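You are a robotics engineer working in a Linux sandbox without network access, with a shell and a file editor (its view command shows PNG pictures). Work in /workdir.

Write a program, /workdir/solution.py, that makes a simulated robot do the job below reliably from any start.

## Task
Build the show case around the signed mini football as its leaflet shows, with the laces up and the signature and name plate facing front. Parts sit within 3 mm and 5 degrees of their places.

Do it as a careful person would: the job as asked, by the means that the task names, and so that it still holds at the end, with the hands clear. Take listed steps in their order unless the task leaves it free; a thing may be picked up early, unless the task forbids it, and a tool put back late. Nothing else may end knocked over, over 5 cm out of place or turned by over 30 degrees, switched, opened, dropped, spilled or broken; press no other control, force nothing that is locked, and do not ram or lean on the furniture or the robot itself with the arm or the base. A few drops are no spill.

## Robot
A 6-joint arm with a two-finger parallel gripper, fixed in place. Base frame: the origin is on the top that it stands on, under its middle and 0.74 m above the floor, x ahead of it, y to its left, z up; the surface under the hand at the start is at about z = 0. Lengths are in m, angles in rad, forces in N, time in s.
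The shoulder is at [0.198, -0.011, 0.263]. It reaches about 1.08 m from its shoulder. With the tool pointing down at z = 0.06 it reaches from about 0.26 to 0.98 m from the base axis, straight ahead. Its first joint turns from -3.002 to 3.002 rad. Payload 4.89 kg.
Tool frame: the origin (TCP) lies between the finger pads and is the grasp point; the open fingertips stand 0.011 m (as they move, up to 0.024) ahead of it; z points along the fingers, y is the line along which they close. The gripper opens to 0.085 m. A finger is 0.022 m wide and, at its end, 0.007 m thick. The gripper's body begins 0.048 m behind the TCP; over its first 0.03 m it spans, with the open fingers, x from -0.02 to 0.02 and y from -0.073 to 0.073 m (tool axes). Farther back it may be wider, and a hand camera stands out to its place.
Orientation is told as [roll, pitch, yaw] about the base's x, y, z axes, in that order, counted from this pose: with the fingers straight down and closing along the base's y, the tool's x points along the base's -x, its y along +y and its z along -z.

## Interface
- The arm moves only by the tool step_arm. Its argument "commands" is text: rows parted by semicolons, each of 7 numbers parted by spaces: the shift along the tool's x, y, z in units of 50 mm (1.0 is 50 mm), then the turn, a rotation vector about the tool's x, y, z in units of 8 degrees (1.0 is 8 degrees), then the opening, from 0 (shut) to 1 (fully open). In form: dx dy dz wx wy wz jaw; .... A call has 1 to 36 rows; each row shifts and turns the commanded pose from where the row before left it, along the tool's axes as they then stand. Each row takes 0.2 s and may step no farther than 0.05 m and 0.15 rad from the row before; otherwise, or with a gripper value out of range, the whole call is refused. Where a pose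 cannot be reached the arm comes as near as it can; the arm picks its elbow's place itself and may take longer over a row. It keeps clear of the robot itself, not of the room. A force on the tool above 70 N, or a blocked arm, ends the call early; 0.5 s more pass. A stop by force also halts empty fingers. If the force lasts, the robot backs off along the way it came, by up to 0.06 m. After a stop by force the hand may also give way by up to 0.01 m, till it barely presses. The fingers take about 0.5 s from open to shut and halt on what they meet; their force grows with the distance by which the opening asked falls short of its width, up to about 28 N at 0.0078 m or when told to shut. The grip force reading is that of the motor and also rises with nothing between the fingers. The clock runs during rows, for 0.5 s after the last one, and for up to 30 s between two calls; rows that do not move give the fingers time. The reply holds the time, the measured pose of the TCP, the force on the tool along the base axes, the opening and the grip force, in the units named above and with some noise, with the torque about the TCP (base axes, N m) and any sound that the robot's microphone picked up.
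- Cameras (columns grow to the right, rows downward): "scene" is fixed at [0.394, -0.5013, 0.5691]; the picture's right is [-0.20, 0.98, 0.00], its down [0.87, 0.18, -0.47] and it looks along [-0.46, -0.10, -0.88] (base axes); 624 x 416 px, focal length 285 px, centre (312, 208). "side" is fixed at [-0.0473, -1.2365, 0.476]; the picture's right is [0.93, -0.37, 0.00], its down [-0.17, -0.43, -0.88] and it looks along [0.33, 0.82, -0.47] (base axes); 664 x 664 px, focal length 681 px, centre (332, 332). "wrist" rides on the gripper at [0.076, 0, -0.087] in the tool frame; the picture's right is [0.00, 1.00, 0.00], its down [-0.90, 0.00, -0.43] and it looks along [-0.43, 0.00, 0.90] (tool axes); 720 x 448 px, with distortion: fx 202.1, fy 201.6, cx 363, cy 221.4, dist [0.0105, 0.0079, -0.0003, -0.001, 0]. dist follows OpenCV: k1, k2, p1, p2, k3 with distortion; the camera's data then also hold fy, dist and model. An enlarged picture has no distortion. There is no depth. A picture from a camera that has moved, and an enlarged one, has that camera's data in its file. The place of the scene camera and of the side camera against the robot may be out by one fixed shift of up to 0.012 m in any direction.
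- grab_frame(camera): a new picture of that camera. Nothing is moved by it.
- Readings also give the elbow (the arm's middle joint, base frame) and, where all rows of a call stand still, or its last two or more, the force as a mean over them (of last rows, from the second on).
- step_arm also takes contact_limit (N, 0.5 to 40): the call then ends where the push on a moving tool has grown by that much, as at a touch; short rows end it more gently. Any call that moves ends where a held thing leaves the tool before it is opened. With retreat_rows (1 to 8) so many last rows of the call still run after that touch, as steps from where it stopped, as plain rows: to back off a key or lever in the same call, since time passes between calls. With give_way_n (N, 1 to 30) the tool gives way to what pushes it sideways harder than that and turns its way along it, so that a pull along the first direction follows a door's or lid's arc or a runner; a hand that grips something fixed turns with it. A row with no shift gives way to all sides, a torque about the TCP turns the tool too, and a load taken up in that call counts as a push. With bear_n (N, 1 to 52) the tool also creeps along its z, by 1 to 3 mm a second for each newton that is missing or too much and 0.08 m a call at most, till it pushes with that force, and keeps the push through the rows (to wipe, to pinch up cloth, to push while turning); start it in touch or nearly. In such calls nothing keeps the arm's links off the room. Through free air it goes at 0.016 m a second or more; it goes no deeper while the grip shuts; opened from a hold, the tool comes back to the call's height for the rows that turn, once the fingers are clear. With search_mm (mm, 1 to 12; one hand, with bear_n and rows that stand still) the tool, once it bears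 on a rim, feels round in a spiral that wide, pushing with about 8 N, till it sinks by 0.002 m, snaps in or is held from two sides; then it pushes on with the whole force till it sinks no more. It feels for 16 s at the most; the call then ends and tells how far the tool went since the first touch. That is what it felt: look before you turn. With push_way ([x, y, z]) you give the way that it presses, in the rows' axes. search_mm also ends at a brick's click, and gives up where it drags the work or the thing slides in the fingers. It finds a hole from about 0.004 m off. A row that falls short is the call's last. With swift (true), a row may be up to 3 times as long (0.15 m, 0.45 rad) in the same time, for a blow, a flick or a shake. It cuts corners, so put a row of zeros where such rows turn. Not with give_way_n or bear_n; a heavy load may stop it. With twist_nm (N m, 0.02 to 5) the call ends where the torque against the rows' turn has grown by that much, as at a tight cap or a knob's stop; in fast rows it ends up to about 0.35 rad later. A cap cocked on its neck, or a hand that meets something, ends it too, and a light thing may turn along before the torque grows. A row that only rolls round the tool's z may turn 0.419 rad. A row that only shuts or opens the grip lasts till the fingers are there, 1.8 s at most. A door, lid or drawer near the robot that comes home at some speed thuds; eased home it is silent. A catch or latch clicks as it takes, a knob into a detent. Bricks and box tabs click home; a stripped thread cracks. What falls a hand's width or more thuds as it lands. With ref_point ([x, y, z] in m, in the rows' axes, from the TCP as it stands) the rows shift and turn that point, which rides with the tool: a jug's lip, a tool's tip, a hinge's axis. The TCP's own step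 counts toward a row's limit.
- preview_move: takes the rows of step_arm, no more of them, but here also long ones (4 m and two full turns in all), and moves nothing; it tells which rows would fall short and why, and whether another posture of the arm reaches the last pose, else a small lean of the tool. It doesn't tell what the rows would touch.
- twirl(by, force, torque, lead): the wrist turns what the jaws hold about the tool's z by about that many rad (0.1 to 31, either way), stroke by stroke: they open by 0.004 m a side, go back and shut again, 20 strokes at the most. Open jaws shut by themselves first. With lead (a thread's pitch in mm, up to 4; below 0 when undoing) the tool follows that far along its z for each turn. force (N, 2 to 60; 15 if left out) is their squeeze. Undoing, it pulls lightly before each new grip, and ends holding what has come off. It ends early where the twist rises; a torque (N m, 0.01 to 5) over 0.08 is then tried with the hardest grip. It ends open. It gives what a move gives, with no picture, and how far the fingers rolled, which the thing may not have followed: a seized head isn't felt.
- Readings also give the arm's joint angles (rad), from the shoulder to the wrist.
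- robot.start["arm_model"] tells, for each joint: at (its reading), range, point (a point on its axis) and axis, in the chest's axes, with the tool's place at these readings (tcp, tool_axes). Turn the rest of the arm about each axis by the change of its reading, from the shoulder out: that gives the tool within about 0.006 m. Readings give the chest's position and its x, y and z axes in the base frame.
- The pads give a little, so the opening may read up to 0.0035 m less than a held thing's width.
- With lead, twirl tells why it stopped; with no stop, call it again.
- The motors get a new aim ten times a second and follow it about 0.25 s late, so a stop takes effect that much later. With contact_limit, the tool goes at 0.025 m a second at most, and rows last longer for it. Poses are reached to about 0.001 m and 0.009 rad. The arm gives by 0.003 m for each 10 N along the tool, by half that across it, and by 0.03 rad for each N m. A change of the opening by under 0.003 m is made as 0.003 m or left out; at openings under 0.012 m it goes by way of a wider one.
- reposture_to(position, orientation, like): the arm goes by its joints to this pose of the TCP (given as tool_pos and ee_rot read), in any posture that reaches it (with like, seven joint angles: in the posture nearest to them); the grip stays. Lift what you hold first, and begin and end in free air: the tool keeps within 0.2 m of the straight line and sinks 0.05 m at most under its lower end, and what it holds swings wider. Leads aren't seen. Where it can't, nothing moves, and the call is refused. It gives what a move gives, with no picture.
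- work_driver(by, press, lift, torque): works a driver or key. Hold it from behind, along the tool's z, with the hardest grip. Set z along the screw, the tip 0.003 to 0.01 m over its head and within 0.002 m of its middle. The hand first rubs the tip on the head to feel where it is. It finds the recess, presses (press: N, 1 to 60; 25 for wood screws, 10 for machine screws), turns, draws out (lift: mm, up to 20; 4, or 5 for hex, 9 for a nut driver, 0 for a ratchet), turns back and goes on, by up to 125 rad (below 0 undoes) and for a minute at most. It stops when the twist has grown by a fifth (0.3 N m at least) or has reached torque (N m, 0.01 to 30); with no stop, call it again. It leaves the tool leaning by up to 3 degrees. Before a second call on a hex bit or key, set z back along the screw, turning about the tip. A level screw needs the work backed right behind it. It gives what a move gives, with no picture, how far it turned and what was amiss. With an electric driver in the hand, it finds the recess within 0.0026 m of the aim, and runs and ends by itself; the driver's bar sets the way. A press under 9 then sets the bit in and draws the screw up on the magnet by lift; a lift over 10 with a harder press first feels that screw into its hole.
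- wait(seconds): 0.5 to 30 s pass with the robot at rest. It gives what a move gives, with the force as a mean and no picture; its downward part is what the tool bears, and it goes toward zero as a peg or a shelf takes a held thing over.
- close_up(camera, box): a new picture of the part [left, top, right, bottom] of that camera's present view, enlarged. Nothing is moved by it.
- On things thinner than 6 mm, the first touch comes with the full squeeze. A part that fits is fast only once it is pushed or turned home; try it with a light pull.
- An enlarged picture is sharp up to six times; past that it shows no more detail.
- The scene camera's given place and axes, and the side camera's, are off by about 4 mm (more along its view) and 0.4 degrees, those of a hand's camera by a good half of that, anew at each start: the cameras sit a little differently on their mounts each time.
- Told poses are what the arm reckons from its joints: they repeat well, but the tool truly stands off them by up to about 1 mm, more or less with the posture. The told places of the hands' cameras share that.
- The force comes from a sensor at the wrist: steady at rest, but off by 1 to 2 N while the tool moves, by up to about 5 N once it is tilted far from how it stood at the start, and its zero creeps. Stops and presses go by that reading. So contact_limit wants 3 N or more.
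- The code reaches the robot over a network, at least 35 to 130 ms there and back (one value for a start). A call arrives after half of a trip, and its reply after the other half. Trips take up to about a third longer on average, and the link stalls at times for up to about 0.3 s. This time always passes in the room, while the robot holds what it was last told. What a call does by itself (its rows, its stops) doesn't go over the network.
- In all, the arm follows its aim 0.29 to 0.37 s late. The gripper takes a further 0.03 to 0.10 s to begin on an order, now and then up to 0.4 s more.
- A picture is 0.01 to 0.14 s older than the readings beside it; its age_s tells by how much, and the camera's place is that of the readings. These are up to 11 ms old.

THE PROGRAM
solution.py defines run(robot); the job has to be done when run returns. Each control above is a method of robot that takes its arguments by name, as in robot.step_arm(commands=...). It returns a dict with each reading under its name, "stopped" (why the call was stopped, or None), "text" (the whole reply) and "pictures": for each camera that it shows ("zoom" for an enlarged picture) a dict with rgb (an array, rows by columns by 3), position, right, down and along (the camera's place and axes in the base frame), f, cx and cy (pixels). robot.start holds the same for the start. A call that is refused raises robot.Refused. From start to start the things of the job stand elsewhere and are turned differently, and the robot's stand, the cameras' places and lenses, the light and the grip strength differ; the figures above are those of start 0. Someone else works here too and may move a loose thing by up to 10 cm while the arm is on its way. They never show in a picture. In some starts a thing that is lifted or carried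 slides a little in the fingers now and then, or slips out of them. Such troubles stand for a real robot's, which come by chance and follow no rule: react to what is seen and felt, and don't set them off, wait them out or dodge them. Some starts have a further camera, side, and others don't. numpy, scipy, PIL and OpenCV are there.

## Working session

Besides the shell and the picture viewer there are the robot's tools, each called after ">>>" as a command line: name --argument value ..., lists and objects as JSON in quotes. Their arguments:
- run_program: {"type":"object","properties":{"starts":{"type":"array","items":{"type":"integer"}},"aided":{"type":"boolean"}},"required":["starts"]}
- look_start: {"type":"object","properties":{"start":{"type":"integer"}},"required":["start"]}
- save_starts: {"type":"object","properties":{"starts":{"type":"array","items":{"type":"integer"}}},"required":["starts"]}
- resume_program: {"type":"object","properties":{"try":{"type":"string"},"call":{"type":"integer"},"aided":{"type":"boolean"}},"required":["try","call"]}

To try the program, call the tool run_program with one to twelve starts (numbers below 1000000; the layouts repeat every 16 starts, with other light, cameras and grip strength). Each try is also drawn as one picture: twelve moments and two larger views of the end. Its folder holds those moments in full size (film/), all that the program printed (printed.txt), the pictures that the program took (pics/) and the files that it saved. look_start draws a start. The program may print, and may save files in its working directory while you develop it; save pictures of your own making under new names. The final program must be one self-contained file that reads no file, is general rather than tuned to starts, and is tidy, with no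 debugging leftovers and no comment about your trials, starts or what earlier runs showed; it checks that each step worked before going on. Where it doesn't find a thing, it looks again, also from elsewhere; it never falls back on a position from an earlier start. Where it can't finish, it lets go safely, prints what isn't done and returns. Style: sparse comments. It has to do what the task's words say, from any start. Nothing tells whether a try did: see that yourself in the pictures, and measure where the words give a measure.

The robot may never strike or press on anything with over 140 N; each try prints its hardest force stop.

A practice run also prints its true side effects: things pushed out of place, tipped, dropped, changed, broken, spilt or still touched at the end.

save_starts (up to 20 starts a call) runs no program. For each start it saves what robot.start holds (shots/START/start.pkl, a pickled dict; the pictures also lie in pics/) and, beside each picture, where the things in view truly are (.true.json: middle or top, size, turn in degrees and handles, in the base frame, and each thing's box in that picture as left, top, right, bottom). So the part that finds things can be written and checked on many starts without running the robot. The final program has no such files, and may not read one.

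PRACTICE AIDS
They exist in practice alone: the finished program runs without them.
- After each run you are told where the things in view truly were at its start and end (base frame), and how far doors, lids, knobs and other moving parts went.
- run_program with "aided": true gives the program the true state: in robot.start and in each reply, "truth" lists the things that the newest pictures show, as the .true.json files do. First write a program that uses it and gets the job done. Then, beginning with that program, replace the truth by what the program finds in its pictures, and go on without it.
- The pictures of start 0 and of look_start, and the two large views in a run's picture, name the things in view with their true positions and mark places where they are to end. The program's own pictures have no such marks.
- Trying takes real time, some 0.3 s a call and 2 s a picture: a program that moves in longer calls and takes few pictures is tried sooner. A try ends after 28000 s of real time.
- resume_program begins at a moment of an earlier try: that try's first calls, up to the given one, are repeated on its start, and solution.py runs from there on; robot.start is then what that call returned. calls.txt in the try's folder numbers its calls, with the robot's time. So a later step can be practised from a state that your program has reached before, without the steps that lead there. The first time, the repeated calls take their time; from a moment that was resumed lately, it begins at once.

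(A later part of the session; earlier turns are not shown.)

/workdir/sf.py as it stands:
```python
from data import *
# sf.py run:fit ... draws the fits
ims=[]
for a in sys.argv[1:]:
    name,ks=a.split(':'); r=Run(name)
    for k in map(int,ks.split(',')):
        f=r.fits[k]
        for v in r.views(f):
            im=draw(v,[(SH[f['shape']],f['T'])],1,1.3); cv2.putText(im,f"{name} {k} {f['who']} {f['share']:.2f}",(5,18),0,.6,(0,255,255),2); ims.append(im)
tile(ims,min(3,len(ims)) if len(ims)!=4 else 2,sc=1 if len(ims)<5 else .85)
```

>>> run_program --starts '[14,15,33,34,38,36,39,44,35,41,42,43]' --aided true

```text
start 14: the program ran to its end; ended at 773 s after 731 calls; force stops 0; side effects: none; picture: runs/025_start14/film.png
truly, at the start (base frame, m): show case base middle [0.233, -0.51, 0.011], turned -94.0 degrees; ball cradle middle [0.099, -0.348, 0.008], turned 55.0 degrees; signed mini football middle [0.347, -0.33, 0.035], turned -90.0 degrees; grooved post middle [0.225, -0.785, 0.054], turned -90.0 degrees; grooved post middle [0.225, -0.847, 0.054], turned -90.0 degrees; grooved post middle [0.325, -0.785, 0.054], turned -90.0 degrees; grooved post middle [0.325, -0.847, 0.054], turned -90.0 degrees; long clear pane middle [0.363, -0.683, 0.046], turned -90.0 degrees; short clear pane middle [0.189, -0.683, 0.046], turned -90.0 degrees; short clear pane middle [0.305, -0.683, 0.046], turned -90.0 degrees; long clear pane middle [0.247, -0.683, 0.046], turned -90.0 degrees; show case lid middle [0.223, -0.203, 0.025], turned -90.0 degrees; name plate middle [0.345, -0.195, 0.022], turned -90.0 degrees; pane board middle [0.275, -0.745, 0.012], turned -90.0 degrees; football board middle [0.275, -0.255, 0.009], turned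 -90.0 degrees; leaflet middle [0.542, -0.399, 0.133], turned -91.0 degrees
truly, at the end (base frame, m): show case base middle [0.233, -0.51, 0.011], turned -94.0 degrees; ball cradle middle [0.243, -0.511, 0.025], turned 86.0 degrees; signed mini football middle [0.243, -0.511, 0.054], turned -94.0 degrees; grooved post middle [0.203, -0.445, 0.053], turned -94.0 degrees; grooved post middle [0.194, -0.569, 0.053], turned -96.0 degrees; grooved post middle [0.293, -0.452, 0.053], turned -94.0 degrees; grooved post middle [0.283, -0.576, 0.053], turned -94.0 degrees; long clear pane middle [0.198, -0.507, 0.059], turned -94.0 degrees; short clear pane middle [0.247, -0.449, 0.059], turned -4.0 degrees; short clear pane middle [0.238, -0.573, 0.059], turned -4.0 degrees; long clear pane middle [0.288, -0.514, 0.059], turned -94.0 degrees; show case lid middle [0.243, -0.51, 0.105], turned -94.0 degrees; name plate middle [0.173, -0.505, 0.027], turned -94.0 degrees; pane board middle [0.275, -0.745, 0.012], turned -90.0 degrees; leaflet middle [0.542, -0.399, 0.133], turned -91.0 degrees; football board middle [0.274, -0.255, 0.009], turned -90.0 degrees
the show case is built

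start 15: the program ran to its end; ended at 807 s after 674 calls; force stops 0; side effects: none; picture: runs/025_start15/film.png
truly, at the start (base frame, m): show case base middle [0.312, -0.459, 0.011], turned 81.0 degrees; ball cradle middle [0.18, -0.347, 0.012], turned -65.0 degrees; signed mini football middle [0.342, -0.274, 0.035], turned -95.0 degrees; grooved post middle [0.225, -0.735, 0.054], turned -90.0 degrees; grooved post middle [0.225, -0.797, 0.054], turned -90.0 degrees; grooved post middle [0.325, -0.735, 0.054], turned -90.0 degrees; grooved post middle [0.325, -0.797, 0.054], turned -90.0 degrees; long clear pane middle [0.364, -0.633, 0.046], turned -90.0 degrees; short clear pane middle [0.19, -0.633, 0.046], turned -90.0 degrees; short clear pane middle [0.306, -0.633, 0.046], turned -90.0 degrees; long clear pane middle [0.248, -0.633, 0.046], turned -90.0 degrees; show case lid middle [0.229, -0.137, 0.025], turned -95.0 degrees; name plate middle [0.351, -0.139, 0.022], turned -95.0 degrees; leaflet middle [0.564, -0.387, 0.133], turned -86.0 degrees; football board middle [0.277, -0.193, 0.009], turned -95.0 degrees; yellow towel middle [0.404, 0.075, 0.023], its own corners [[0.306, 0.028, 0.003], [0.431, 0.057, 0.003], [0.474, 0.161, 0.003], [0.266, 0.085, 0.003]], 26% lying open
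truly, at the end (base frame, m): show case base middle [0.312, -0.459, 0.011], turned 81.0 degrees; ball cradle middle [0.303, -0.458, 0.025], turned -99.0 degrees; signed mini football middle [0.302, -0.456, 0.054], turned 81.0 degrees; grooved post middle [0.249, -0.512, 0.053], turned -99.0 degrees; grooved post middle [0.268, -0.389, 0.053], turned -98.0 degrees; grooved post middle [0.338, -0.525, 0.053], turned -99.0 degrees; grooved post middle [0.357, -0.403, 0.053], turned -99.0 degrees; long clear pane middle [0.258, -0.45, 0.059], turned -99.0 degrees; short clear pane middle [0.312, -0.396, 0.059], turned -9.0 degrees; short clear pane middle [0.293, -0.519, 0.059], turned -9.0 degrees; long clear pane middle [0.348, -0.464, 0.059], turned -99.0 degrees; show case lid middle [0.303, -0.457, 0.105], turned -99.0 degrees; name plate middle [0.372, -0.468, 0.027], turned 81.0 degrees; leaflet middle [0.564, -0.387, 0.133], turned -86.0 degrees; pane board middle [0.276, -0.695, 0.012], turned -90.0 degrees; football board middle [0.276, -0.193, 0.009], turned -95.0 degrees
trying again: the fingers missed the lid
trying again: the arm did not get there (stopped in row 6: the held thing left the tool; the commanded pose is now the measured one)
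the show case is built

start 33: the program ran to its end; ended at 825 s after 683 calls; force stops 0; side effects: none; picture: runs/025_start33/film.png
truly, at the start (base frame, m): show case base middle [0.206, -0.451, 0.011], turned 101.0 degrees; ball cradle middle [0.19, -0.304, 0.017], turned -127.0 degrees; signed mini football middle [0.364, -0.262, 0.035], turned -83.0 degrees; grooved post middle [0.225, -0.735, 0.054], turned -90.0 degrees; grooved post middle [0.225, -0.797, 0.054], turned -90.0 degrees; grooved post middle [0.325, -0.735, 0.054], turned -90.0 degrees; grooved post middle [0.325, -0.797, 0.054], turned -90.0 degrees; long clear pane middle [0.363, -0.633, 0.046], turned -90.0 degrees; short clear pane middle [0.189, -0.633, 0.046], turned -90.0 degrees; short clear pane middle [0.305, -0.633, 0.046], turned -90.0 degrees; long clear pane middle [0.247, -0.633, 0.046], turned -90.0 degrees; show case lid middle [0.226, -0.151, 0.025], turned -83.0 degrees; name plate middle [0.346, -0.128, 0.022], turned -83.0 degrees; pane board middle [0.275, -0.695, 0.012], turned -90.0 degrees
truly, at the end (base frame, m): show case base middle [0.206, -0.451, 0.011], turned 101.0 degrees; ball cradle middle [0.196, -0.453, 0.025], turned -79.0 degrees; signed mini football middle [0.196, -0.454, 0.054], turned 101.0 degrees; grooved post middle [0.253, -0.505, 0.053], turned -79.0 degrees; grooved post middle [0.228, -0.383, 0.053], turned -78.0 degrees; grooved post middle [0.164, -0.522, 0.053], turned -169.0 degrees; grooved post middle [0.14, -0.401, 0.053], turned -79.0 degrees; long clear pane middle [0.241, -0.444, 0.059], turned -78.0 degrees; short clear pane middle [0.209, -0.514, 0.059], turned -168.0 degrees; short clear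 pane middle [0.185, -0.392, 0.059], turned -168.0 degrees; long clear pane middle [0.153, -0.461, 0.059], turned -79.0 degrees; show case lid middle [0.196, -0.453, 0.105], turned -78.0 degrees; name plate middle [0.265, -0.44, 0.027], turned 101.0 degrees; pane board middle [0.274, -0.695, 0.012], turned -90.0 degrees; football board middle [0.284, -0.196, 0.009], turned -83.0 degrees; leaflet middle [0.574, -0.451, 0.133], turned -90.0 degrees
trying again: the arm did not get there (stopped in row 7: the held thing left the tool; the commanded pose is now the measured one)
trying again: the arm did not get there (stopped in row 3: the held thing left the tool; the commanded pose is now the measured one)
the show case is built

start 34: the program ran to its end; ended at 775 s after 691 calls; force stops 0; side effects: none; picture: runs/025_start34/film.png
truly, at the start (base frame, m): show case base middle [0.301, -0.5, 0.011], turned 75.0 degrees; ball cradle middle [0.217, -0.35, 0.017], turned -106.0 degrees; signed mini football middle [0.359, -0.312, 0.035], turned -84.0 degrees; grooved post middle [0.225, -0.785, 0.054], turned -90.0 degrees; grooved post middle [0.225, -0.847, 0.054], turned -90.0 degrees; grooved post middle [0.325, -0.785, 0.054], turned -90.0 degrees; grooved post middle [0.325, -0.847, 0.054], turned -90.0 degrees; long clear pane middle [0.363, -0.683, 0.046], turned -90.0 degrees; short clear pane middle [0.189, -0.683, 0.046], turned -90.0 degrees; short clear pane middle [0.305, -0.683, 0.046], turned -90.0 degrees; long clear pane middle [0.247, -0.683, 0.046], turned -90.0 degrees; show case lid middle [0.222, -0.199, 0.025], turned -84.0 degrees; name plate middle [0.342, -0.178, 0.022], turned -84.0 degrees; leaflet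 middle [0.56, -0.486, 0.133], turned -90.0 degrees; pane board middle [0.275, -0.745, 0.012], turned -90.0 degrees
truly, at the end (base frame, m): show case base middle [0.301, -0.5, 0.011], turned 75.0 degrees; ball cradle middle [0.292, -0.497, 0.025], turned -105.0 degrees; signed mini football middle [0.292, -0.496, 0.054], turned 75.0 degrees; grooved post middle [0.232, -0.545, 0.053], turned -105.0 degrees; grooved post middle [0.264, -0.426, 0.053], turned -105.0 degrees; grooved post middle [0.319, -0.569, 0.053], turned -106.0 degrees; grooved post middle [0.351, -0.449, 0.053], turned -104.0 degrees; long clear pane middle [0.335, -0.509, 0.059], turned -105.0 degrees; short clear pane middle [0.308, -0.437, 0.059], turned -15.0 degrees; short clear pane middle [0.275, -0.557, 0.059], turned -15.0 degrees; long clear pane middle [0.248, -0.485, 0.059], turned -105.0 degrees; show case lid middle [0.292, -0.497, 0.105], turned -105.0 degrees; name plate middle [0.36, -0.515, 0.027], turned 75.0 degrees; leaflet middle [0.56, -0.486, 0.133], turned -90.0 degrees; pane board middle [0.274, -0.745, 0.012], turned -90.0 degrees; football board middle [0.279, -0.245, 0.009], turned -84.0 degrees
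the show case is built

start 38: the program ran to its end; ended at 169 s after 119 calls; force stops 0; side effects: none; picture: runs/025_start38/film.png
truly, at the start (base frame, m): show case base middle [0.233, -0.403, 0.011], turned -97.0 degrees; ball cradle middle [0.081, -0.232, 0.008], turned 20.0 degrees; signed mini football middle [0.347, -0.23, 0.035], turned -90.0 degrees; grooved post middle [0.225, -0.685, 0.054], turned -90.0 degrees; grooved post middle [0.225, -0.747, 0.054], turned -90.0 degrees; grooved post middle [0.325, -0.685, 0.054], turned -90.0 degrees; grooved post middle [0.325, -0.747, 0.054], turned -90.0 degrees; long clear pane middle [0.364, -0.583, 0.046], turned -90.0 degrees; short clear pane middle [0.19, -0.583, 0.046], turned -90.0 degrees; short clear pane middle [0.306, -0.583, 0.046], turned -90.0 degrees; long clear pane middle [0.248, -0.583, 0.046], turned -90.0 degrees; show case lid middle [0.223, -0.103, 0.025], turned -90.0 degrees; name plate middle [0.345, -0.095, 0.022], turned -90.0 degrees; leaflet middle [0.545, -0.333, 0.133], turned -80.0 degrees; pane board middle [0.275, -0.645, 0.012], turned -90.0 degrees; football board middle [0.275, -0.155, 0.009], turned -90.0 degrees
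truly, at the end (base frame, m): show case base middle [0.233, -0.403, 0.011], turned -97.0 degrees; ball cradle middle [0.081, -0.166, 0.008], turned 22.0 degrees; signed mini football middle [0.347, -0.23, 0.035], turned -90.0 degrees; grooved post middle [0.225, -0.685, 0.054], turned -90.0 degrees; grooved post middle [0.225, -0.747, 0.054], turned -90.0 degrees; grooved post middle [0.325, -0.685, 0.054], turned -90.0 degrees; grooved post middle [0.325, -0.747, 0.054], turned -90.0 degrees; long clear pane middle [0.364, -0.583, 0.046], turned -90.0 degrees; short clear pane middle [0.19, -0.583, 0.046], turned -90.0 degrees; short clear pane middle [0.306, -0.583, 0.046], turned -90.0 degrees; long clear pane middle [0.248, -0.583, 0.046], turned -90.0 degrees; show case lid middle [0.223, -0.103, 0.025], turned -90.0 degrees; name plate middle [0.345, -0.095, 0.022], turned -90.0 degrees; yellow towel middle [0.404, 0.125, 0.023], its own corners [[0.306, 0.078, 0.003], [0.431, 0.107, 0.003], [0.474, 0.211, 0.003], [0.266, 0.135, 0.003]], 26% lying open
trying again: the cradle is not where it was
stopped: no cradle is to be seen; not built in: cradle, football, name plate, post, post, post, post, short pane, short pane, long pane, long pane, lid

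start 36: the program ran to its end; ended at 787 s after 720 calls; force stops 0; side effects: none; picture: runs/025_start36/film.png
truly, at the start (base frame, m): show case base middle [0.233, -0.518, 0.011], turned -90.0 degrees; ball cradle middle [0.088, -0.641, 0.008], turned 32.0 degrees; signed mini football middle [0.378, -0.329, 0.035], turned -79.0 degrees; grooved post middle [0.225, -0.785, 0.054], turned -90.0 degrees; grooved post middle [0.225, -0.847, 0.054], turned -90.0 degrees; grooved post middle [0.325, -0.785, 0.054], turned -90.0 degrees; grooved post middle [0.325, -0.847, 0.054], turned -90.0 degrees; long clear pane middle [0.364, -0.683, 0.046], turned -90.0 degrees; short clear pane middle [0.19, -0.683, 0.046], turned -90.0 degrees; short clear pane middle [0.306, -0.683, 0.046], turned -90.0 degrees; long clear pane middle [0.248, -0.683, 0.046], turned -90.0 degrees; show case lid middle [0.233, -0.227, 0.025], turned -79.0 degrees; name plate middle [0.351, -0.197, 0.022], turned -79.0 degrees; football board middle [0.293, -0.269, 0.009], turned -79.0 degrees; yellow towel middle [0.404, 0.025, 0.023], its own corners [[0.306, -0.022, 0.003], [0.431, 0.007, 0.003], [0.474, 0.111, 0.003], [0.266, 0.035, 0.003]], 26% lying open; leaflet middle [0.571, -0.513, 0.133], turned -90.0 degrees
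truly, at the end (base frame, m): show case base middle [0.233, -0.518, 0.011], turned -90.0 degrees; ball cradle middle [0.243, -0.519, 0.025], turned 90.0 degrees; signed mini football middle [0.243, -0.519, 0.054], turned -90.0 degrees; grooved post middle [0.198, -0.456, 0.053], turned -90.0 degrees; grooved post middle [0.198, -0.581, 0.053], turned -90.0 degrees; grooved post middle [0.289, -0.456, 0.053], turned -90.0 degrees; grooved post middle [0.288, -0.58, 0.053], turned -90.0 degrees; long clear pane middle [0.198, -0.518, 0.059], turned -90.0 degrees; short clear pane middle [0.242, -0.456, 0.059], turned -180.0 degrees; short clear pane middle [0.243, -0.581, 0.059], turned -180.0 degrees; long clear pane middle [0.289, -0.519, 0.059], turned -90.0 degrees; show case lid middle [0.243, -0.519, 0.105], turned -90.0 degrees; name plate middle [0.173, -0.518, 0.027], turned -90.0 degrees; pane board middle [0.275, -0.745, 0.012], turned -90.0 degrees; football board middle [0.293, -0.269, 0.009], turned -79.0 degrees; leaflet middle [0.571, -0.513, 0.133], turned -90.0 degrees
trying again: the cradle is not where it was
trying again: the arm did not get there (stopped in row 9: the held thing left the tool; the commanded pose is now the measured one)
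the show case is built

start 39: the program ran to its end; ended at 767 s after 623 calls; force stops 0; side effects: none; picture: runs/025_start39/film.png
truly, at the start (base frame, m): show case base middle [0.264, -0.412, 0.011], turned -9.0 degrees; ball cradle middle [0.05, -0.53, 0.008], turned 160.0 degrees; signed mini football middle [0.363, -0.218, 0.035], turned -83.0 degrees; grooved post middle [0.225, -0.685, 0.054], turned -90.0 degrees; grooved post middle [0.225, -0.747, 0.054], turned -90.0 degrees; grooved post middle [0.325, -0.685, 0.054], turned -90.0 degrees; grooved post middle [0.325, -0.747, 0.054], turned -90.0 degrees; long clear pane middle [0.363, -0.583, 0.046], turned -90.0 degrees; short clear pane middle [0.189, -0.583, 0.046], turned -90.0 degrees; short clear pane middle [0.305, -0.583, 0.046], turned -90.0 degrees; long clear pane middle [0.247, -0.583, 0.046], turned -90.0 degrees; show case lid middle [0.225, -0.107, 0.025], turned -83.0 degrees; name plate middle [0.345, -0.084, 0.022], turned -83.0 degrees; pane board middle [0.275, -0.645, 0.012], turned -90.0 degrees
truly, at the end (base frame, m): show case base middle [0.264, -0.412, 0.011], turned -9.0 degrees; ball cradle middle [0.265, -0.402, 0.025], turned 170.0 degrees; signed mini football middle [0.265, -0.403, 0.054], turned -9.0 degrees; grooved post middle [0.197, -0.437, 0.053], turned -100.0 degrees; grooved post middle [0.319, -0.457, 0.053], turned -99.0 degrees; grooved post middle [0.212, -0.348, 0.053], turned -100.0 degrees; grooved post middle [0.334, -0.368, 0.053], turned -99.0 degrees; long clear pane middle [0.259, -0.447, 0.059], turned -10.0 degrees; short clear pane middle [0.326, -0.413, 0.059], turned -100.0 degrees; short clear pane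 middle [0.205, -0.393, 0.059], turned -99.0 degrees; long clear pane middle [0.274, -0.358, 0.059], turned -9.0 degrees; show case lid middle [0.267, -0.402, 0.105], turned -9.0 degrees; name plate middle [0.254, -0.471, 0.027], turned -10.0 degrees; leaflet middle [0.531, -0.357, 0.133], turned -89.0 degrees; football board middle [0.283, -0.152, 0.009], turned -83.0 degrees; pane board middle [0.275, -0.645, 0.012], turned -90.0 degrees
the show case is built

start 44: the program ran to its end; ended at 862 s after 713 calls; force stops 0; side effects: none; picture: runs/025_start44/film.png
truly, at the start (base frame, m): show case base middle [0.201, -0.447, 0.011], turned 101.0 degrees; ball cradle middle [0.198, -0.308, 0.017], turned -10.0 degrees; signed mini football middle [0.369, -0.267, 0.035], turned -85.0 degrees; grooved post middle [0.225, -0.735, 0.054], turned -90.0 degrees; grooved post middle [0.225, -0.797, 0.054], turned -90.0 degrees; grooved post middle [0.325, -0.735, 0.054], turned -90.0 degrees; grooved post middle [0.325, -0.797, 0.054], turned -90.0 degrees; long clear pane middle [0.364, -0.633, 0.046], turned -90.0 degrees; short clear pane middle [0.19, -0.633, 0.046], turned -90.0 degrees; short clear pane middle [0.306, -0.633, 0.046], turned -90.0 degrees; long clear pane middle [0.248, -0.633, 0.046], turned -90.0 degrees; show case lid middle [0.234, -0.152, 0.025], turned -85.0 degrees; name plate middle [0.355, -0.133, 0.022], turned -85.0 degrees; leaflet middle [0.569, -0.38, 0.133], turned -93.0 degrees; football board middle [0.29, -0.199, 0.009], turned -85.0 degrees; pane board middle [0.275, -0.695, 0.012], turned -90.0 degrees
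truly, at the end (base frame, m): show case base middle [0.201, -0.447, 0.011], turned 101.0 degrees; ball cradle middle [0.191, -0.449, 0.025], turned -79.0 degrees; signed mini football middle [0.191, -0.451, 0.054], turned 101.0 degrees; grooved post middle [0.247, -0.501, 0.053], turned -79.0 degrees; grooved post middle [0.223, -0.38, 0.053], turned -77.0 degrees; grooved post middle [0.159, -0.519, 0.053], turned -169.0 degrees; grooved post middle [0.135, -0.397, 0.053], turned -79.0 degrees; long clear pane middle [0.235, -0.44, 0.059], turned -79.0 degrees; short clear pane middle [0.203, -0.51, 0.059], turned -168.0 degrees; short clear pane middle [0.178, -0.389, 0.059], turned -168.0 degrees; long clear pane middle [0.147, -0.458, 0.059], turned -79.0 degrees; show case lid middle [0.191, -0.449, 0.105], turned -78.0 degrees; name plate middle [0.259, -0.436, 0.027], turned 101.0 degrees; pane board middle [0.275, -0.695, 0.012], turned -90.0 degrees; football board middle [0.29, -0.199, 0.009], turned -85.0 degrees; leaflet middle [0.569, -0.38, 0.133], turned -93.0 degrees
trying again: the arm did not get there (stopped in row 7: the held thing left the tool; the commanded pose is now the measured one)
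the show case is built

start 35: the program ran to its end; ended at 937 s after 691 calls; force stops 2, the hardest at 80 N; side effects: none; picture: runs/025_start35/film.png
truly, at the start (base frame, m): show case base middle [0.309, -0.408, 0.011], turned 166.0 degrees; ball cradle middle [0.225, -0.257, 0.017], turned -85.0 degrees; signed mini football middle [0.356, -0.23, 0.035], turned -85.0 degrees; grooved post middle [0.225, -0.685, 0.054], turned -90.0 degrees; grooved post middle [0.225, -0.747, 0.054], turned -90.0 degrees; grooved post middle [0.325, -0.685, 0.054], turned -90.0 degrees; grooved post middle [0.325, -0.747, 0.054], turned -90.0 degrees; long clear pane middle [0.364, -0.583, 0.046], turned -90.0 degrees; short clear pane middle [0.19, -0.583, 0.046], turned -90.0 degrees; short clear pane middle [0.306, -0.583, 0.046], turned -90.0 degrees; long clear pane middle [0.248, -0.583, 0.046], turned -90.0 degrees; show case lid middle [0.222, -0.113, 0.025], turned -85.0 degrees; name plate middle [0.343, -0.095, 0.022], turned -85.0 degrees; pane board middle [0.275, -0.645, 0.012], turned -90.0 degrees
truly, at the end (base frame, m): show case base middle [0.309, -0.408, 0.011], turned 166.0 degrees; ball cradle middle [0.306, -0.418, 0.025], turned -14.0 degrees; signed mini football middle [0.308, -0.417, 0.054], turned 166.0 degrees; grooved post middle [0.356, -0.477, 0.053], turned -105.0 degrees; grooved post middle [0.236, -0.446, 0.053], turned -104.0 degrees; grooved post middle [0.378, -0.389, 0.053], turned -104.0 degrees; grooved post middle [0.258, -0.359, 0.053], turned -104.0 degrees; long clear pane middle [0.296, -0.461, 0.059], turned -14.0 degrees; short clear pane middle [0.247, -0.402, 0.059], turned -104.0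 degrees; short clear pane middle [0.367, -0.434, 0.059], turned -104.0 degrees; long clear pane middle [0.318, -0.375, 0.059], turned -14.0 degrees; show case lid middle [0.307, -0.417, 0.105], turned -15.0 degrees; name plate middle [0.324, -0.35, 0.027], turned 165.0 degrees; leaflet middle [0.547, -0.432, 0.133], turned -99.0 degrees; pane board middle [0.276, -0.645, 0.012], turned -90.0 degrees; football board middle [0.279, -0.16, 0.009], turned -85.0 degrees
trying again: the name plate does not sit in the hand
the show case is built

start 41: the program ran to its end; ended at 741 s after 669 calls; force stops 0; side effects: none; picture: runs/025_start41/film.png
truly, at the start (base frame, m): show case base middle [0.324, -0.506, 0.011], turned 84.0 degrees; ball cradle middle [0.149, -0.35, 0.013], turned 173.0 degrees; signed mini football middle [0.355, -0.337, 0.035], turned -87.0 degrees; grooved post middle [0.227, -0.79, 0.054], turned -87.0 degrees; grooved post middle [0.23, -0.852, 0.054], turned -87.0 degrees; grooved post middle [0.327, -0.785, 0.054], turned -87.0 degrees; grooved post middle [0.33, -0.847, 0.054], turned -87.0 degrees; long clear pane middle [0.36, -0.682, 0.046], turned -87.0 degrees; short clear pane middle [0.186, -0.69, 0.046], turned -87.0 degrees; short clear pane middle [0.302, -0.684, 0.046], turned -87.0 degrees; long clear pane middle [0.244, -0.687, 0.046], turned -87.0 degrees; show case lid middle [0.224, -0.216, 0.025], turned -87.0 degrees; name plate middle [0.346, -0.202, 0.022], turned -87.0 degrees; yellow towel middle [0.404, 0.025, 0.023], its own corners [[0.306, -0.022, 0.003], [0.431, 0.007, 0.003], [0.474, 0.111, 0.003], [0.266, 0.035, 0.003]], 26% lying open; football board middle [0.279, -0.266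, 0.009], turned -87.0 degrees; leaflet middle [0.573, -0.447, 0.133], turned -90.0 degrees
truly, at the end (base frame, m): show case base middle [0.324, -0.506, 0.011], turned 84.0 degrees; ball cradle middle [0.315, -0.505, 0.025], turned -96.0 degrees; signed mini football middle [0.315, -0.504, 0.054], turned 85.0 degrees; grooved post middle [0.264, -0.562, 0.053], turned -95.0 degrees; grooved post middle [0.275, -0.438, 0.053], turned -96.0 degrees; grooved post middle [0.353, -0.57, 0.053], turned -96.0 degrees; grooved post middle [0.365, -0.447, 0.053], turned -95.0 degrees; long clear pane middle [0.269, -0.5, 0.059], turned -95.0 degrees; short clear pane middle [0.32, -0.442, 0.059], turned -5.0 degrees; short clear pane middle [0.309, -0.566, 0.059], turned -6.0 degrees; long clear pane middle [0.36, -0.509, 0.059], turned -96.0 degrees; show case lid middle [0.315, -0.504, 0.105], turned -96.0 degrees; name plate middle [0.384, -0.511, 0.027], turned 84.0 degrees; leaflet middle [0.573, -0.447, 0.133], turned -90.0 degrees; pane board middle [0.276, -0.748, 0.012], turned -88.0 degrees; football board middle [0.279, -0.266, 0.009], turned -87.0 degrees
the show case is built

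start 42: the program ran to its end; ended at 768 s after 669 calls; force stops 0; side effects: none; picture: runs/025_start42/film.png
truly, at the start (base frame, m): show case base middle [0.239, -0.458, 0.011], turned -92.0 degrees; ball cradle middle [0.171, -0.304, 0.017], turned -22.0 degrees; signed mini football middle [0.36, -0.287, 0.035], turned -94.0 degrees; grooved post middle [0.225, -0.735, 0.054], turned -90.0 degrees; grooved post middle [0.225, -0.797, 0.054], turned -90.0 degrees; grooved post middle [0.325, -0.735, 0.054], turned -90.0 degrees; grooved post middle [0.325, -0.797, 0.054], turned -90.0 degrees; long clear pane middle [0.363, -0.633, 0.046], turned -90.0 degrees; short clear pane middle [0.189, -0.633, 0.046], turned -90.0 degrees; short clear pane middle [0.305, -0.633, 0.046], turned -90.0 degrees; long clear pane middle [0.247, -0.633, 0.046], turned -90.0 degrees; show case lid middle [0.244, -0.152, 0.025], turned -94.0 degrees; name plate middle [0.367, -0.152, 0.022], turned -94.0 degrees; football board middle [0.293, -0.207, 0.009], turned -94.0 degrees; leaflet middle [0.565, -0.476, 0.133], turned -95.0 degrees; pane board middle [0.275, -0.695, 0.012], turned -90.0 degrees
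truly, at the end (base frame, m): show case base middle [0.239, -0.458, 0.011], turned -92.0 degrees; ball cradle middle [0.249, -0.459, 0.025], turned -92.0 degrees; signed mini football middle [0.249, -0.459, 0.054], turned -92.0 degrees; grooved post middle [0.207, -0.395, 0.053], turned -92.0 degrees; grooved post middle [0.202, -0.519, 0.053], turned -92.0 degrees; grooved post middle [0.297, -0.398, 0.053], turned -93.0 degrees; grooved post middle [0.292, -0.522, 0.053], turned -92.0 degrees; long clear pane middle [0.205, -0.457, 0.059], turned -92.0 degrees; short clear pane middle [0.251, -0.396, 0.059], turned -2.0 degrees; short clear pane middle [0.247, -0.52, 0.059], turned -2.0 degrees; long clear pane middle [0.295, -0.46, 0.059], turned -92.0 degrees; show case lid middle [0.25, -0.458, 0.105], turned -92.0 degrees; name plate middle [0.179, -0.456, 0.027], turned -92.0 degrees; pane board middle [0.274, -0.695, 0.012], turned -90.0 degrees; leaflet middle [0.565, -0.476, 0.133], turned -95.0 degrees; football board middle [0.293, -0.207, 0.009], turned -94.0 degrees
trying again: the arm did not get there (stopped in row 11: the held thing left the tool; the commanded pose is now the measured one)
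the show case is built

start 43: the program ran to its end; ended at 790 s after 703 calls; force stops 0; side effects: none; picture: runs/025_start43/film.png
truly, at the start (base frame, m): show case base middle [0.238, -0.488, 0.011], turned -90.0 degrees; ball cradle middle [0.245, -0.355, 0.017], turned 59.0 degrees; signed mini football middle [0.347, -0.33, 0.035], turned -90.0 degrees; grooved post middle [0.225, -0.785, 0.054], turned -90.0 degrees; grooved post middle [0.225, -0.847, 0.054], turned -90.0 degrees; grooved post middle [0.325, -0.785, 0.054], turned -90.0 degrees; grooved post middle [0.325, -0.847, 0.054], turned -90.0 degrees; long clear pane middle [0.364, -0.683, 0.046], turned -90.0 degrees; short clear pane middle [0.19, -0.683, 0.046], turned -90.0 degrees; short clear pane middle [0.306, -0.683, 0.046], turned -90.0 degrees; long clear pane middle [0.248, -0.683, 0.046], turned -90.0 degrees; show case lid middle [0.223, -0.203, 0.025], turned -90.0 degrees; name plate middle [0.345, -0.195, 0.022], turned -90.0 degrees
truly, at the end (base frame, m): show case base middle [0.238, -0.488, 0.011], turned -90.0 degrees; ball cradle middle [0.248, -0.488, 0.025], turned 91.0 degrees; signed mini football middle [0.249, -0.489, 0.054], turned -90.0 degrees; grooved post middle [0.203, -0.427, 0.053], turned -90.0 degrees; grooved post middle [0.204, -0.55, 0.053], turned -90.0 degrees; grooved post middle [0.293, -0.426, 0.053], turned -89.0 degrees; grooved post middle [0.294, -0.55, 0.053], turned -90.0 degrees; long clear pane middle [0.203, -0.489, 0.059], turned 90.0 degrees; short clear pane middle [0.249, -0.427, 0.059], turned -179.0 degrees; short clear pane middle [0.25, -0.55, 0.059], turned -180.0 degrees; long clear pane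 middle [0.294, -0.487, 0.059], turned -90.0 degrees; show case lid middle [0.248, -0.488, 0.105], turned -90.0 degrees; name plate middle [0.178, -0.488, 0.027], turned -90.0 degrees; football board middle [0.275, -0.255, 0.009], turned -90.0 degrees; pane board middle [0.277, -0.745, 0.012], turned -90.0 degrees; leaflet middle [0.563, -0.434, 0.133], turned -96.0 degrees
trying again: the fingers missed the lid
the show case is built
```

```bash
cd /workdir && python3 sm.py '025_*'; python3 slides.py '025_*' | grep -v "d=\[[^]]* [23]\.\]"
```

```text
025_start14 729 n=12 worst post 0.8mm 2deg tilt 0 
     crad. foot. plat. post. post. post. post. sp. sp. lp. lp. lid.
025_start15 672 n=12 worst football 1.6mm 0deg tilt 0 
     crad. foot. plat(4).. post. post. post. post(2). sp. sp. lp. lp. lid<the fingers missed the lid> lid[OUT z86] lid.
025_start33 681 n=12 worst football 1.3mm 0deg tilt 0 
     crad. foot. plat. post[OUT z134] post[OUT z210] post. post(4). post.(20) post. sp. sp.(25) lp. lp. lid.
025_start34 689 n=12 worst name plate 0.9mm 0deg tilt 3 
     crad. foot. plat. post. post. post. post. sp. sp. lp. lp. lid.
025_start35 689 n=12 worst football 1.5mm 0deg tilt 0 
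     crad. foot. plat<the name plate does not sit in the hand>.[stop][stop] plat.. post. post post post. post. post. post sp. sp. lp. lp. lid.
025_start36 718 n=12 worst long pane 1.5mm 0deg tilt 0 
    <the cradle is not where it was> crad[OUT z78] crad(4). foot. plat. post. post. post. post. sp. sp. lp. lp. lid.
025_start38 117 n=12 worst name plate 346.4mm 7deg tilt 0 FAIL 
    <the cradle is not where it was> !!stopped: no cradle is to be seen; not built in: cradle, foot
025_start39 621 n=12 worst lid 1.5mm 0deg tilt 0 
     crad. foot. plat. post. post.... post. post. sp. sp. lp. lp. lid.
025_start41 667 n=12 worst post 1.5mm 0deg tilt 0 
     crad. foot. plat. post. post. post. post. sp. sp. lp. lp. lid.
025_start42 667 n=12 worst lid 1.3mm 0deg tilt 0 
     crad. foot. plat. post. post. post(2). post. sp. sp[OUT z149] sp. lp. lp. lid.
025_start43 701 n=12 worst short pane 2.2mm 0deg tilt 0 
     crad. foot. plat.. post. post. post. post. sp. sp. lp. lp. lid<the fingers missed the lid> lid.
025_start44 711 n=12 worst football 2.2mm 0deg tilt 0 
     crad. foot. plat. post. post. post post[OUT z138] post. post.. sp. sp. lp. lp. lid.
025_start14 held 427 s
025_start15 held 412 s
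   w case lid call+1 t+0..2 d=[-6.  2. 36.] z 50->86 tilt 0 OUT
025_start33 held 417 s
   ooved post call+1 t+0..2 d=[-0. -1. 44.] z 91->134 tilt 1 OUT
   ooved post call+2 t+3..4 d=[  3. -26. 119.] z 164->210 tilt 0 OUT
   ooved post call+2 t+3..7 d=[0. 1. 5.] z 164->145 tilt 0 
   ooved post call+14 t+20..22 d=[-1. -0. 20.] z 111->112 tilt 0 
   clear pane call+16 t+20..25 d=[-0. -1.  4.] z 162->102 tilt 0 
025_start34 held 422 s
025_start35 held 469 s
   name plate call+31 t+41..43 d=[ 0. -0. -2.] z 43->42 tilt 0 OUT
025_start36 held 402 s
   all cradle call+1 t+0..2 d=[ 5.  4. 51.] z 27->78 tilt 0 OUT
   all cradle call+2 t+2..7 d=[0. 0. 4.] z 78->89 tilt 0 
025_start38 held 0 s
025_start39 held 417 s
025_start41 held 386 s
   name plate call+2 t+3..10 d=[-2.  0. -1.] z 102->96 tilt 0 
025_start42 held 422 s
   clear pane call+1 t+0..2 d=[ 1. -2. 72.] z 77->149 tilt 4 OUT
025_start43 held 413 s
   clear pane call+19 t+25..31 d=[0. 1. 4.] z 163->103 tilt 0 
025_start44 held 453 s
   ooved post call+1 t+0..2 d=[-1. -0. 47.] z 90->138 tilt 0 OUT
```

```bash
cd /workdir && ./lg 025_start35 200 | sed -n '/inspect name plate/,/inspect post/p' | grep -v "search\|TEXT" | head -30; grep -h -B2 "fingers missed" runs/025_start15/log.txt runs/025_start43/log.txt | sed 's/  */ /g' | cut -c1-170; grep -h -B3 "fingers missed" runs/025_start15/log.txt runs/025_start43/log.txt | grep take | sed 's/  */ /g' | cut -c1-200;  grep -h -A1 "take lid" runs/025_*/log.txt | grep grip | awk '{print $5}' | paste -sd' '; python3 sf.py 025_start35:$(grep "measure_held name" runs/025_start35/log.txt | head -2 | sed 's/ *fit\([0-9]*\).*/\1/' | paste -sd,)
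```

```text
 fit24 c117 inspect name plate 0.97 by [-0.3 0.5 0.7] [0.2 0. -0.2] -> [343.7 -95.7 22.7] [0.2 0. 94.5] ERR [0.7 -0.7 0.7] yaw -85.0 tilt 0
 fit25 c120 take name plate 0.97 by [0.2 -0.7 -0. ] [0. 0. 0.7] -> [343. -95.9 22. ] [-0.2 0. -84.8] ERR [0. -0.9 -0. ] yaw -85.0 tilt 0
 grip c122 0.0 -> 2.9 34.0 [-0.7 0.5 0.9] tool [343.5 -96.2 43.7] [-0.2 0.3 -84.8] t 206.2
 fit26 c125 measure_held name plate 0.29 by [-0.1 0.2 -1. ] [0. -0. -0.] -> [325. -350.4 76. ] [0.4 0.1 165.6] ERR [0. -0.4 -1. ] yaw 166.0 tilt 0 slid 1.0 0 [0.29 0.3 0.28 0.33]
trying again: the name plate does not sit in the hand
 fit30 c127 measure_held name plate 0.45 by [0. 0.3 -0.4] [-0. -0.2 -0. ] -> [343.1 -96.7 76.2] [-0.1 0.1 -84.9] ERR [0.1 -0.7 0.2] yaw -85.0 tilt 0 slid 0.4 0 [0.45 0.51 0.62 0.61]
 settle True 5 calls, off [-0.2 0.23 -0.28] max 0.31 tilt [-2.1 1.8 0. ]
 feel c141 10.0 -> False went 8.9 [(-0.2, -0.3, 0.4), (-0.2, 0.2, 0.4), (-0.2, 0.1, -0.2)] rel [45.2 -251.3 6.5] [-0.2 0.1 109.5]
 STOP 153 stopped in row 1: the force on the tool passed its limit at 80 N (the readings are from after the stop); the commanded pose is now the measured one [1.2, -0.7, 1.3] [0.3436, -0.0963, 0.0423]
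 feel c153 21.8 -> True went 13.6 [(0.6, -1.1, 1.0), (0.3, -0.4, 2.3), (1.2, -0.7, 1.3)] rel [44. -250.9 -7.1] [-0.1 -0.1 109.4]
 STOP 154 stopped in row 1: the force on the tool passed its limit at 70 N (the readings are from after the stop); the commanded pose is now the measured one [0.2, -0.4, 0.5] [0.3434, -0.0959, 0.0412]
 grip c154 12.9 -> 16.1 0.2 [0.2 -0.4 0.5] tool [343.4 -95.9 41.2] [-0.1 0.4 -84.9] t 250.2
 fit34 c167 inspect name plate 0.90 by [1.2 -2. -1.3] [0.4 -0. 0. ] -> [345.2 -94.3 20.7] [0.4 -0. 95.1] ERR [2.2 -0.3 -1.3] yaw -85.0 tilt 0
 fit35 c170 take name plate 0.93 by [0.2 -1.7 -0. ] [0.1 0. 0.7] -> [343.5 -94.7 22. ] [-0.4 0. -84.3] ERR [0.5 -0.7 0. ] yaw -85.0 tilt 0
 grip c172 0.0 -> 2.9 33.6 [-2.7 -0.2 0.2] tool [343.8 -94.1 44. ] [-0.4 -0.1 -84.6] t 280.9
 fit36 c175 measure_held name plate 0.53 by [-0. 0.1 -0.3] [0. -0.1 -0. ] -> [325.6 -349.8 73.4] [-0.3 0.2 165.9] ERR [-0.4 0.2 -0.6] yaw 166.0 tilt 0 slid 0.3 0 [0.53 0.53 0.51 0.43]
 fit40 c176 measure_base base 0.92 by [0.3 0.2 0. ] [-0. -0. -0.] -> [309.5 -408.6 11.2] [-0. 0.1 165.7] ERR [0.5 -0.6 0.2] yaw 166.0 tilt 0
 settle True 7 calls, off [0.2 0.18 -0.11] max 0.32 tilt [-0.9 1.5 -1.7]
 feel c192 10.0 -> False went 8.6 [(-0.2, 0.0, 0.4), (-0.5, -0.3, 0.1), (-0.6, 0.0, 1.0)] rel [0. -0.4 6.3] [-0.1 0.1 0.1]
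 feel c193 16.3 -> True went 0.2 [(-0.6, 0.0, 1.0), (-2.0, 1.0, 5.8)] rel [0.1 -0.3 6.1] [-0.1 0.4 0.1]
 fit41 c194 measure_held name plate 0.55 by [0. -0.3 0.3] [0. -0. -0.] -> [324.4 -349.4 33.7] [-0.1 0.4 165.8] ERR [0.4 0.6 -0.3] yaw 166.0 tilt 1 slid -0.3 0 [0.55 0.59 0.62 0.64]
 fit45 c196 measure_held name plate 0.55 by [-0. 0.3 -0.5] [0. 0. -0.] -> [325.1 -350.1 72.8] [-0.1 0.2 165.8] ERR [0.1 -0.1 -0.2] yaw 166.0 tilt 0 slid 0.5 0 [0.55 0.55 0.5 0.43]
 fit49 c197 measure_base base 0.93 by [-0.1 -0. 0. ] [-0. -0. -0.] -> [309.6 -408.6 11.3] [-0. 0.1 165.7] ERR [0.6 -0.6 0.3] yaw 166.0 tilt 0
 settle True 3 calls, off [-0.24 0.14 -0.01] max 0.30 tilt [-2.8 2.2 -1.9]
 feel c209 10.0 -> False went 8.9 [(-0.4, -0.1, 0.1), (-0.3, 0.0, 0.3), (-0.2, -0.4, 0.2)] rel [0.2 -0.1 6.1] [-0.1 0.1 0.1]
 feel c215 16.1 -> True went 7.0 [(-0.7, -0.2, 0.1), (-0.3, -0.3, 0.3), (-0.4, 0.6, 3.9)] rel [0.4 0.4 -0.9] [0.3 -0.3 -0.4]
 grip c216 12.9 -> 12.8 0.0 [-0.3 -0.1 0.6] tool [324.6 -350.1 47.7] [0.3 -0.2 165.3] t 333.7
 fit50 c218 measure_base base 0.91 by [-0. -0.1 0.1] [-0. -0. -0.1] -> [309.7 -408.5 11.4] [-0. 0.1 165.6] ERR [0.7 -0.5 0.4] yaw 166.0 tilt 0
 fit51 c219 check name plate 0.94 by [-0.1 0.5 0.1] [0.4 -0. -0.1] -> [324.6 -350.5 27.6] [0.4 0.1 165.6] ERR [0.6 -0.5 0.6] yaw 165.0 tilt 0
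 fit52 c225 inspect post 1.00 by [-0.3 -0.3 0.6] [-0. -0.1 -0.6] -> [326. -685.4 54.1] [-0. -0.1 0.3] ERR [1. -0.4 0.1] yaw -90.0 tilt 0
 grip c607 0.0 -> 0.0 22.8 [ 1. -0.5 1.4] tool [ 237.7 -136.4 49.4] [ 0.2 24.6 -4.4] t 717.3
 grip c608 10.0 -> 10.0 0.1 [ 0.4 -0.7 1.7] tool [ 237. -136.9 49.4] [ 0.2 24.6 -4.4] t 718.8
trying again: the fingers missed the lid
--
 grip c657 0.0 -> 0.0 34.5 [-0.1 0.5 0.7] tool [ 226.4 -203.7 50.6] [ 0. 11.7 0.3] t 733.8
 grip c658 10.0 -> 10.0 0.1 [0. 0.4 0.9] tool [ 226.4 -203.7 50.6] [ 0. 11.7 0.3] t 735.4
trying again: the fingers missed the lid
 fit149 c605 take lid 0.71 by [-0.2 -0.4 -0. ] [ 0.2 0. -0.1] -> [ 228.7 -135.7 24.6] [ 0.4 -0.2 85.4] ERR [-0.3 1.3 -0.4] yaw -95.0 tilt 0
 fit155 c655 take lid 0.74 by [0.1 1. 0.2] [ 0.1 -0.1 0.1] -> [ 223.3 -203.1 25.4] [-0.3 -0.2 90.1] ERR [ 0.3 -0.1 0.4] yaw -90.0 tilt 0
24.0 0.0 24.0 24.0 23.6 24.1 24.0 24.0 24.1 24.0 0.0 24.0 23.6
```

View /workdir/pics/m.png

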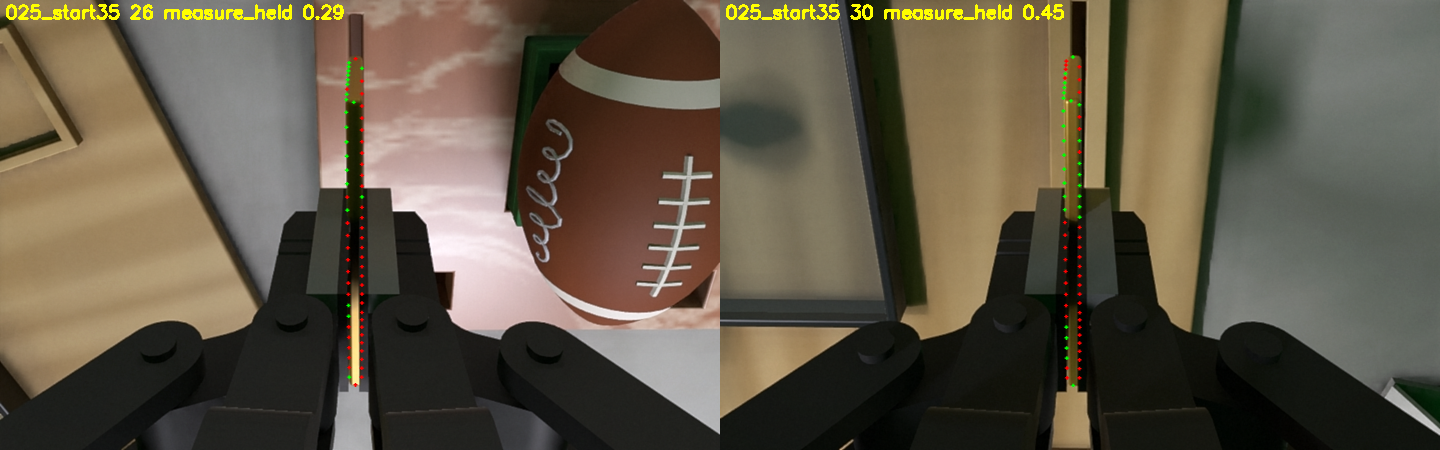

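```bash
cd /workdir; ls; wc -l src/*.py; cat mk.sh
```

```text
data.py
dev_collect.py
dev_hook.py
dev_tilt.py
dev_truth.py
dev_try.py
dv.py
ed.py
lg
lib0.py
meas.py
meas_base.py
mk.sh
mo.py
mont.py
ov.py
pics
reach_an.py
refit.py
runs
sf.py
shots
slides.py
sm.py
solution.py
src
start0
t1.py
t2.py
t3.py
t4.py
t5.py
t_a.py
t_face.py
t_find.py
t_find2.py
t_held.py
t_held2.py
t_post.py
t_s.py
tl.py
tools_list.py
v4
v5_dev.py
v6_dev.py
  134 src/a_geo.py
  154 src/b_shapes.py
  180 src/c_fit.py
  172 src/d_arm.py
   95 src/e_eyes.py
   80 src/f_find.py
  443 src/g_job.py
 1258 total
#!/bin/bash
# mk.sh [extra files]: builds solution.py
cd /workdir && cat src/[a-z]_*.py "$@" > solution.py && python3 -c "import solution" && wc -l solution.py
```

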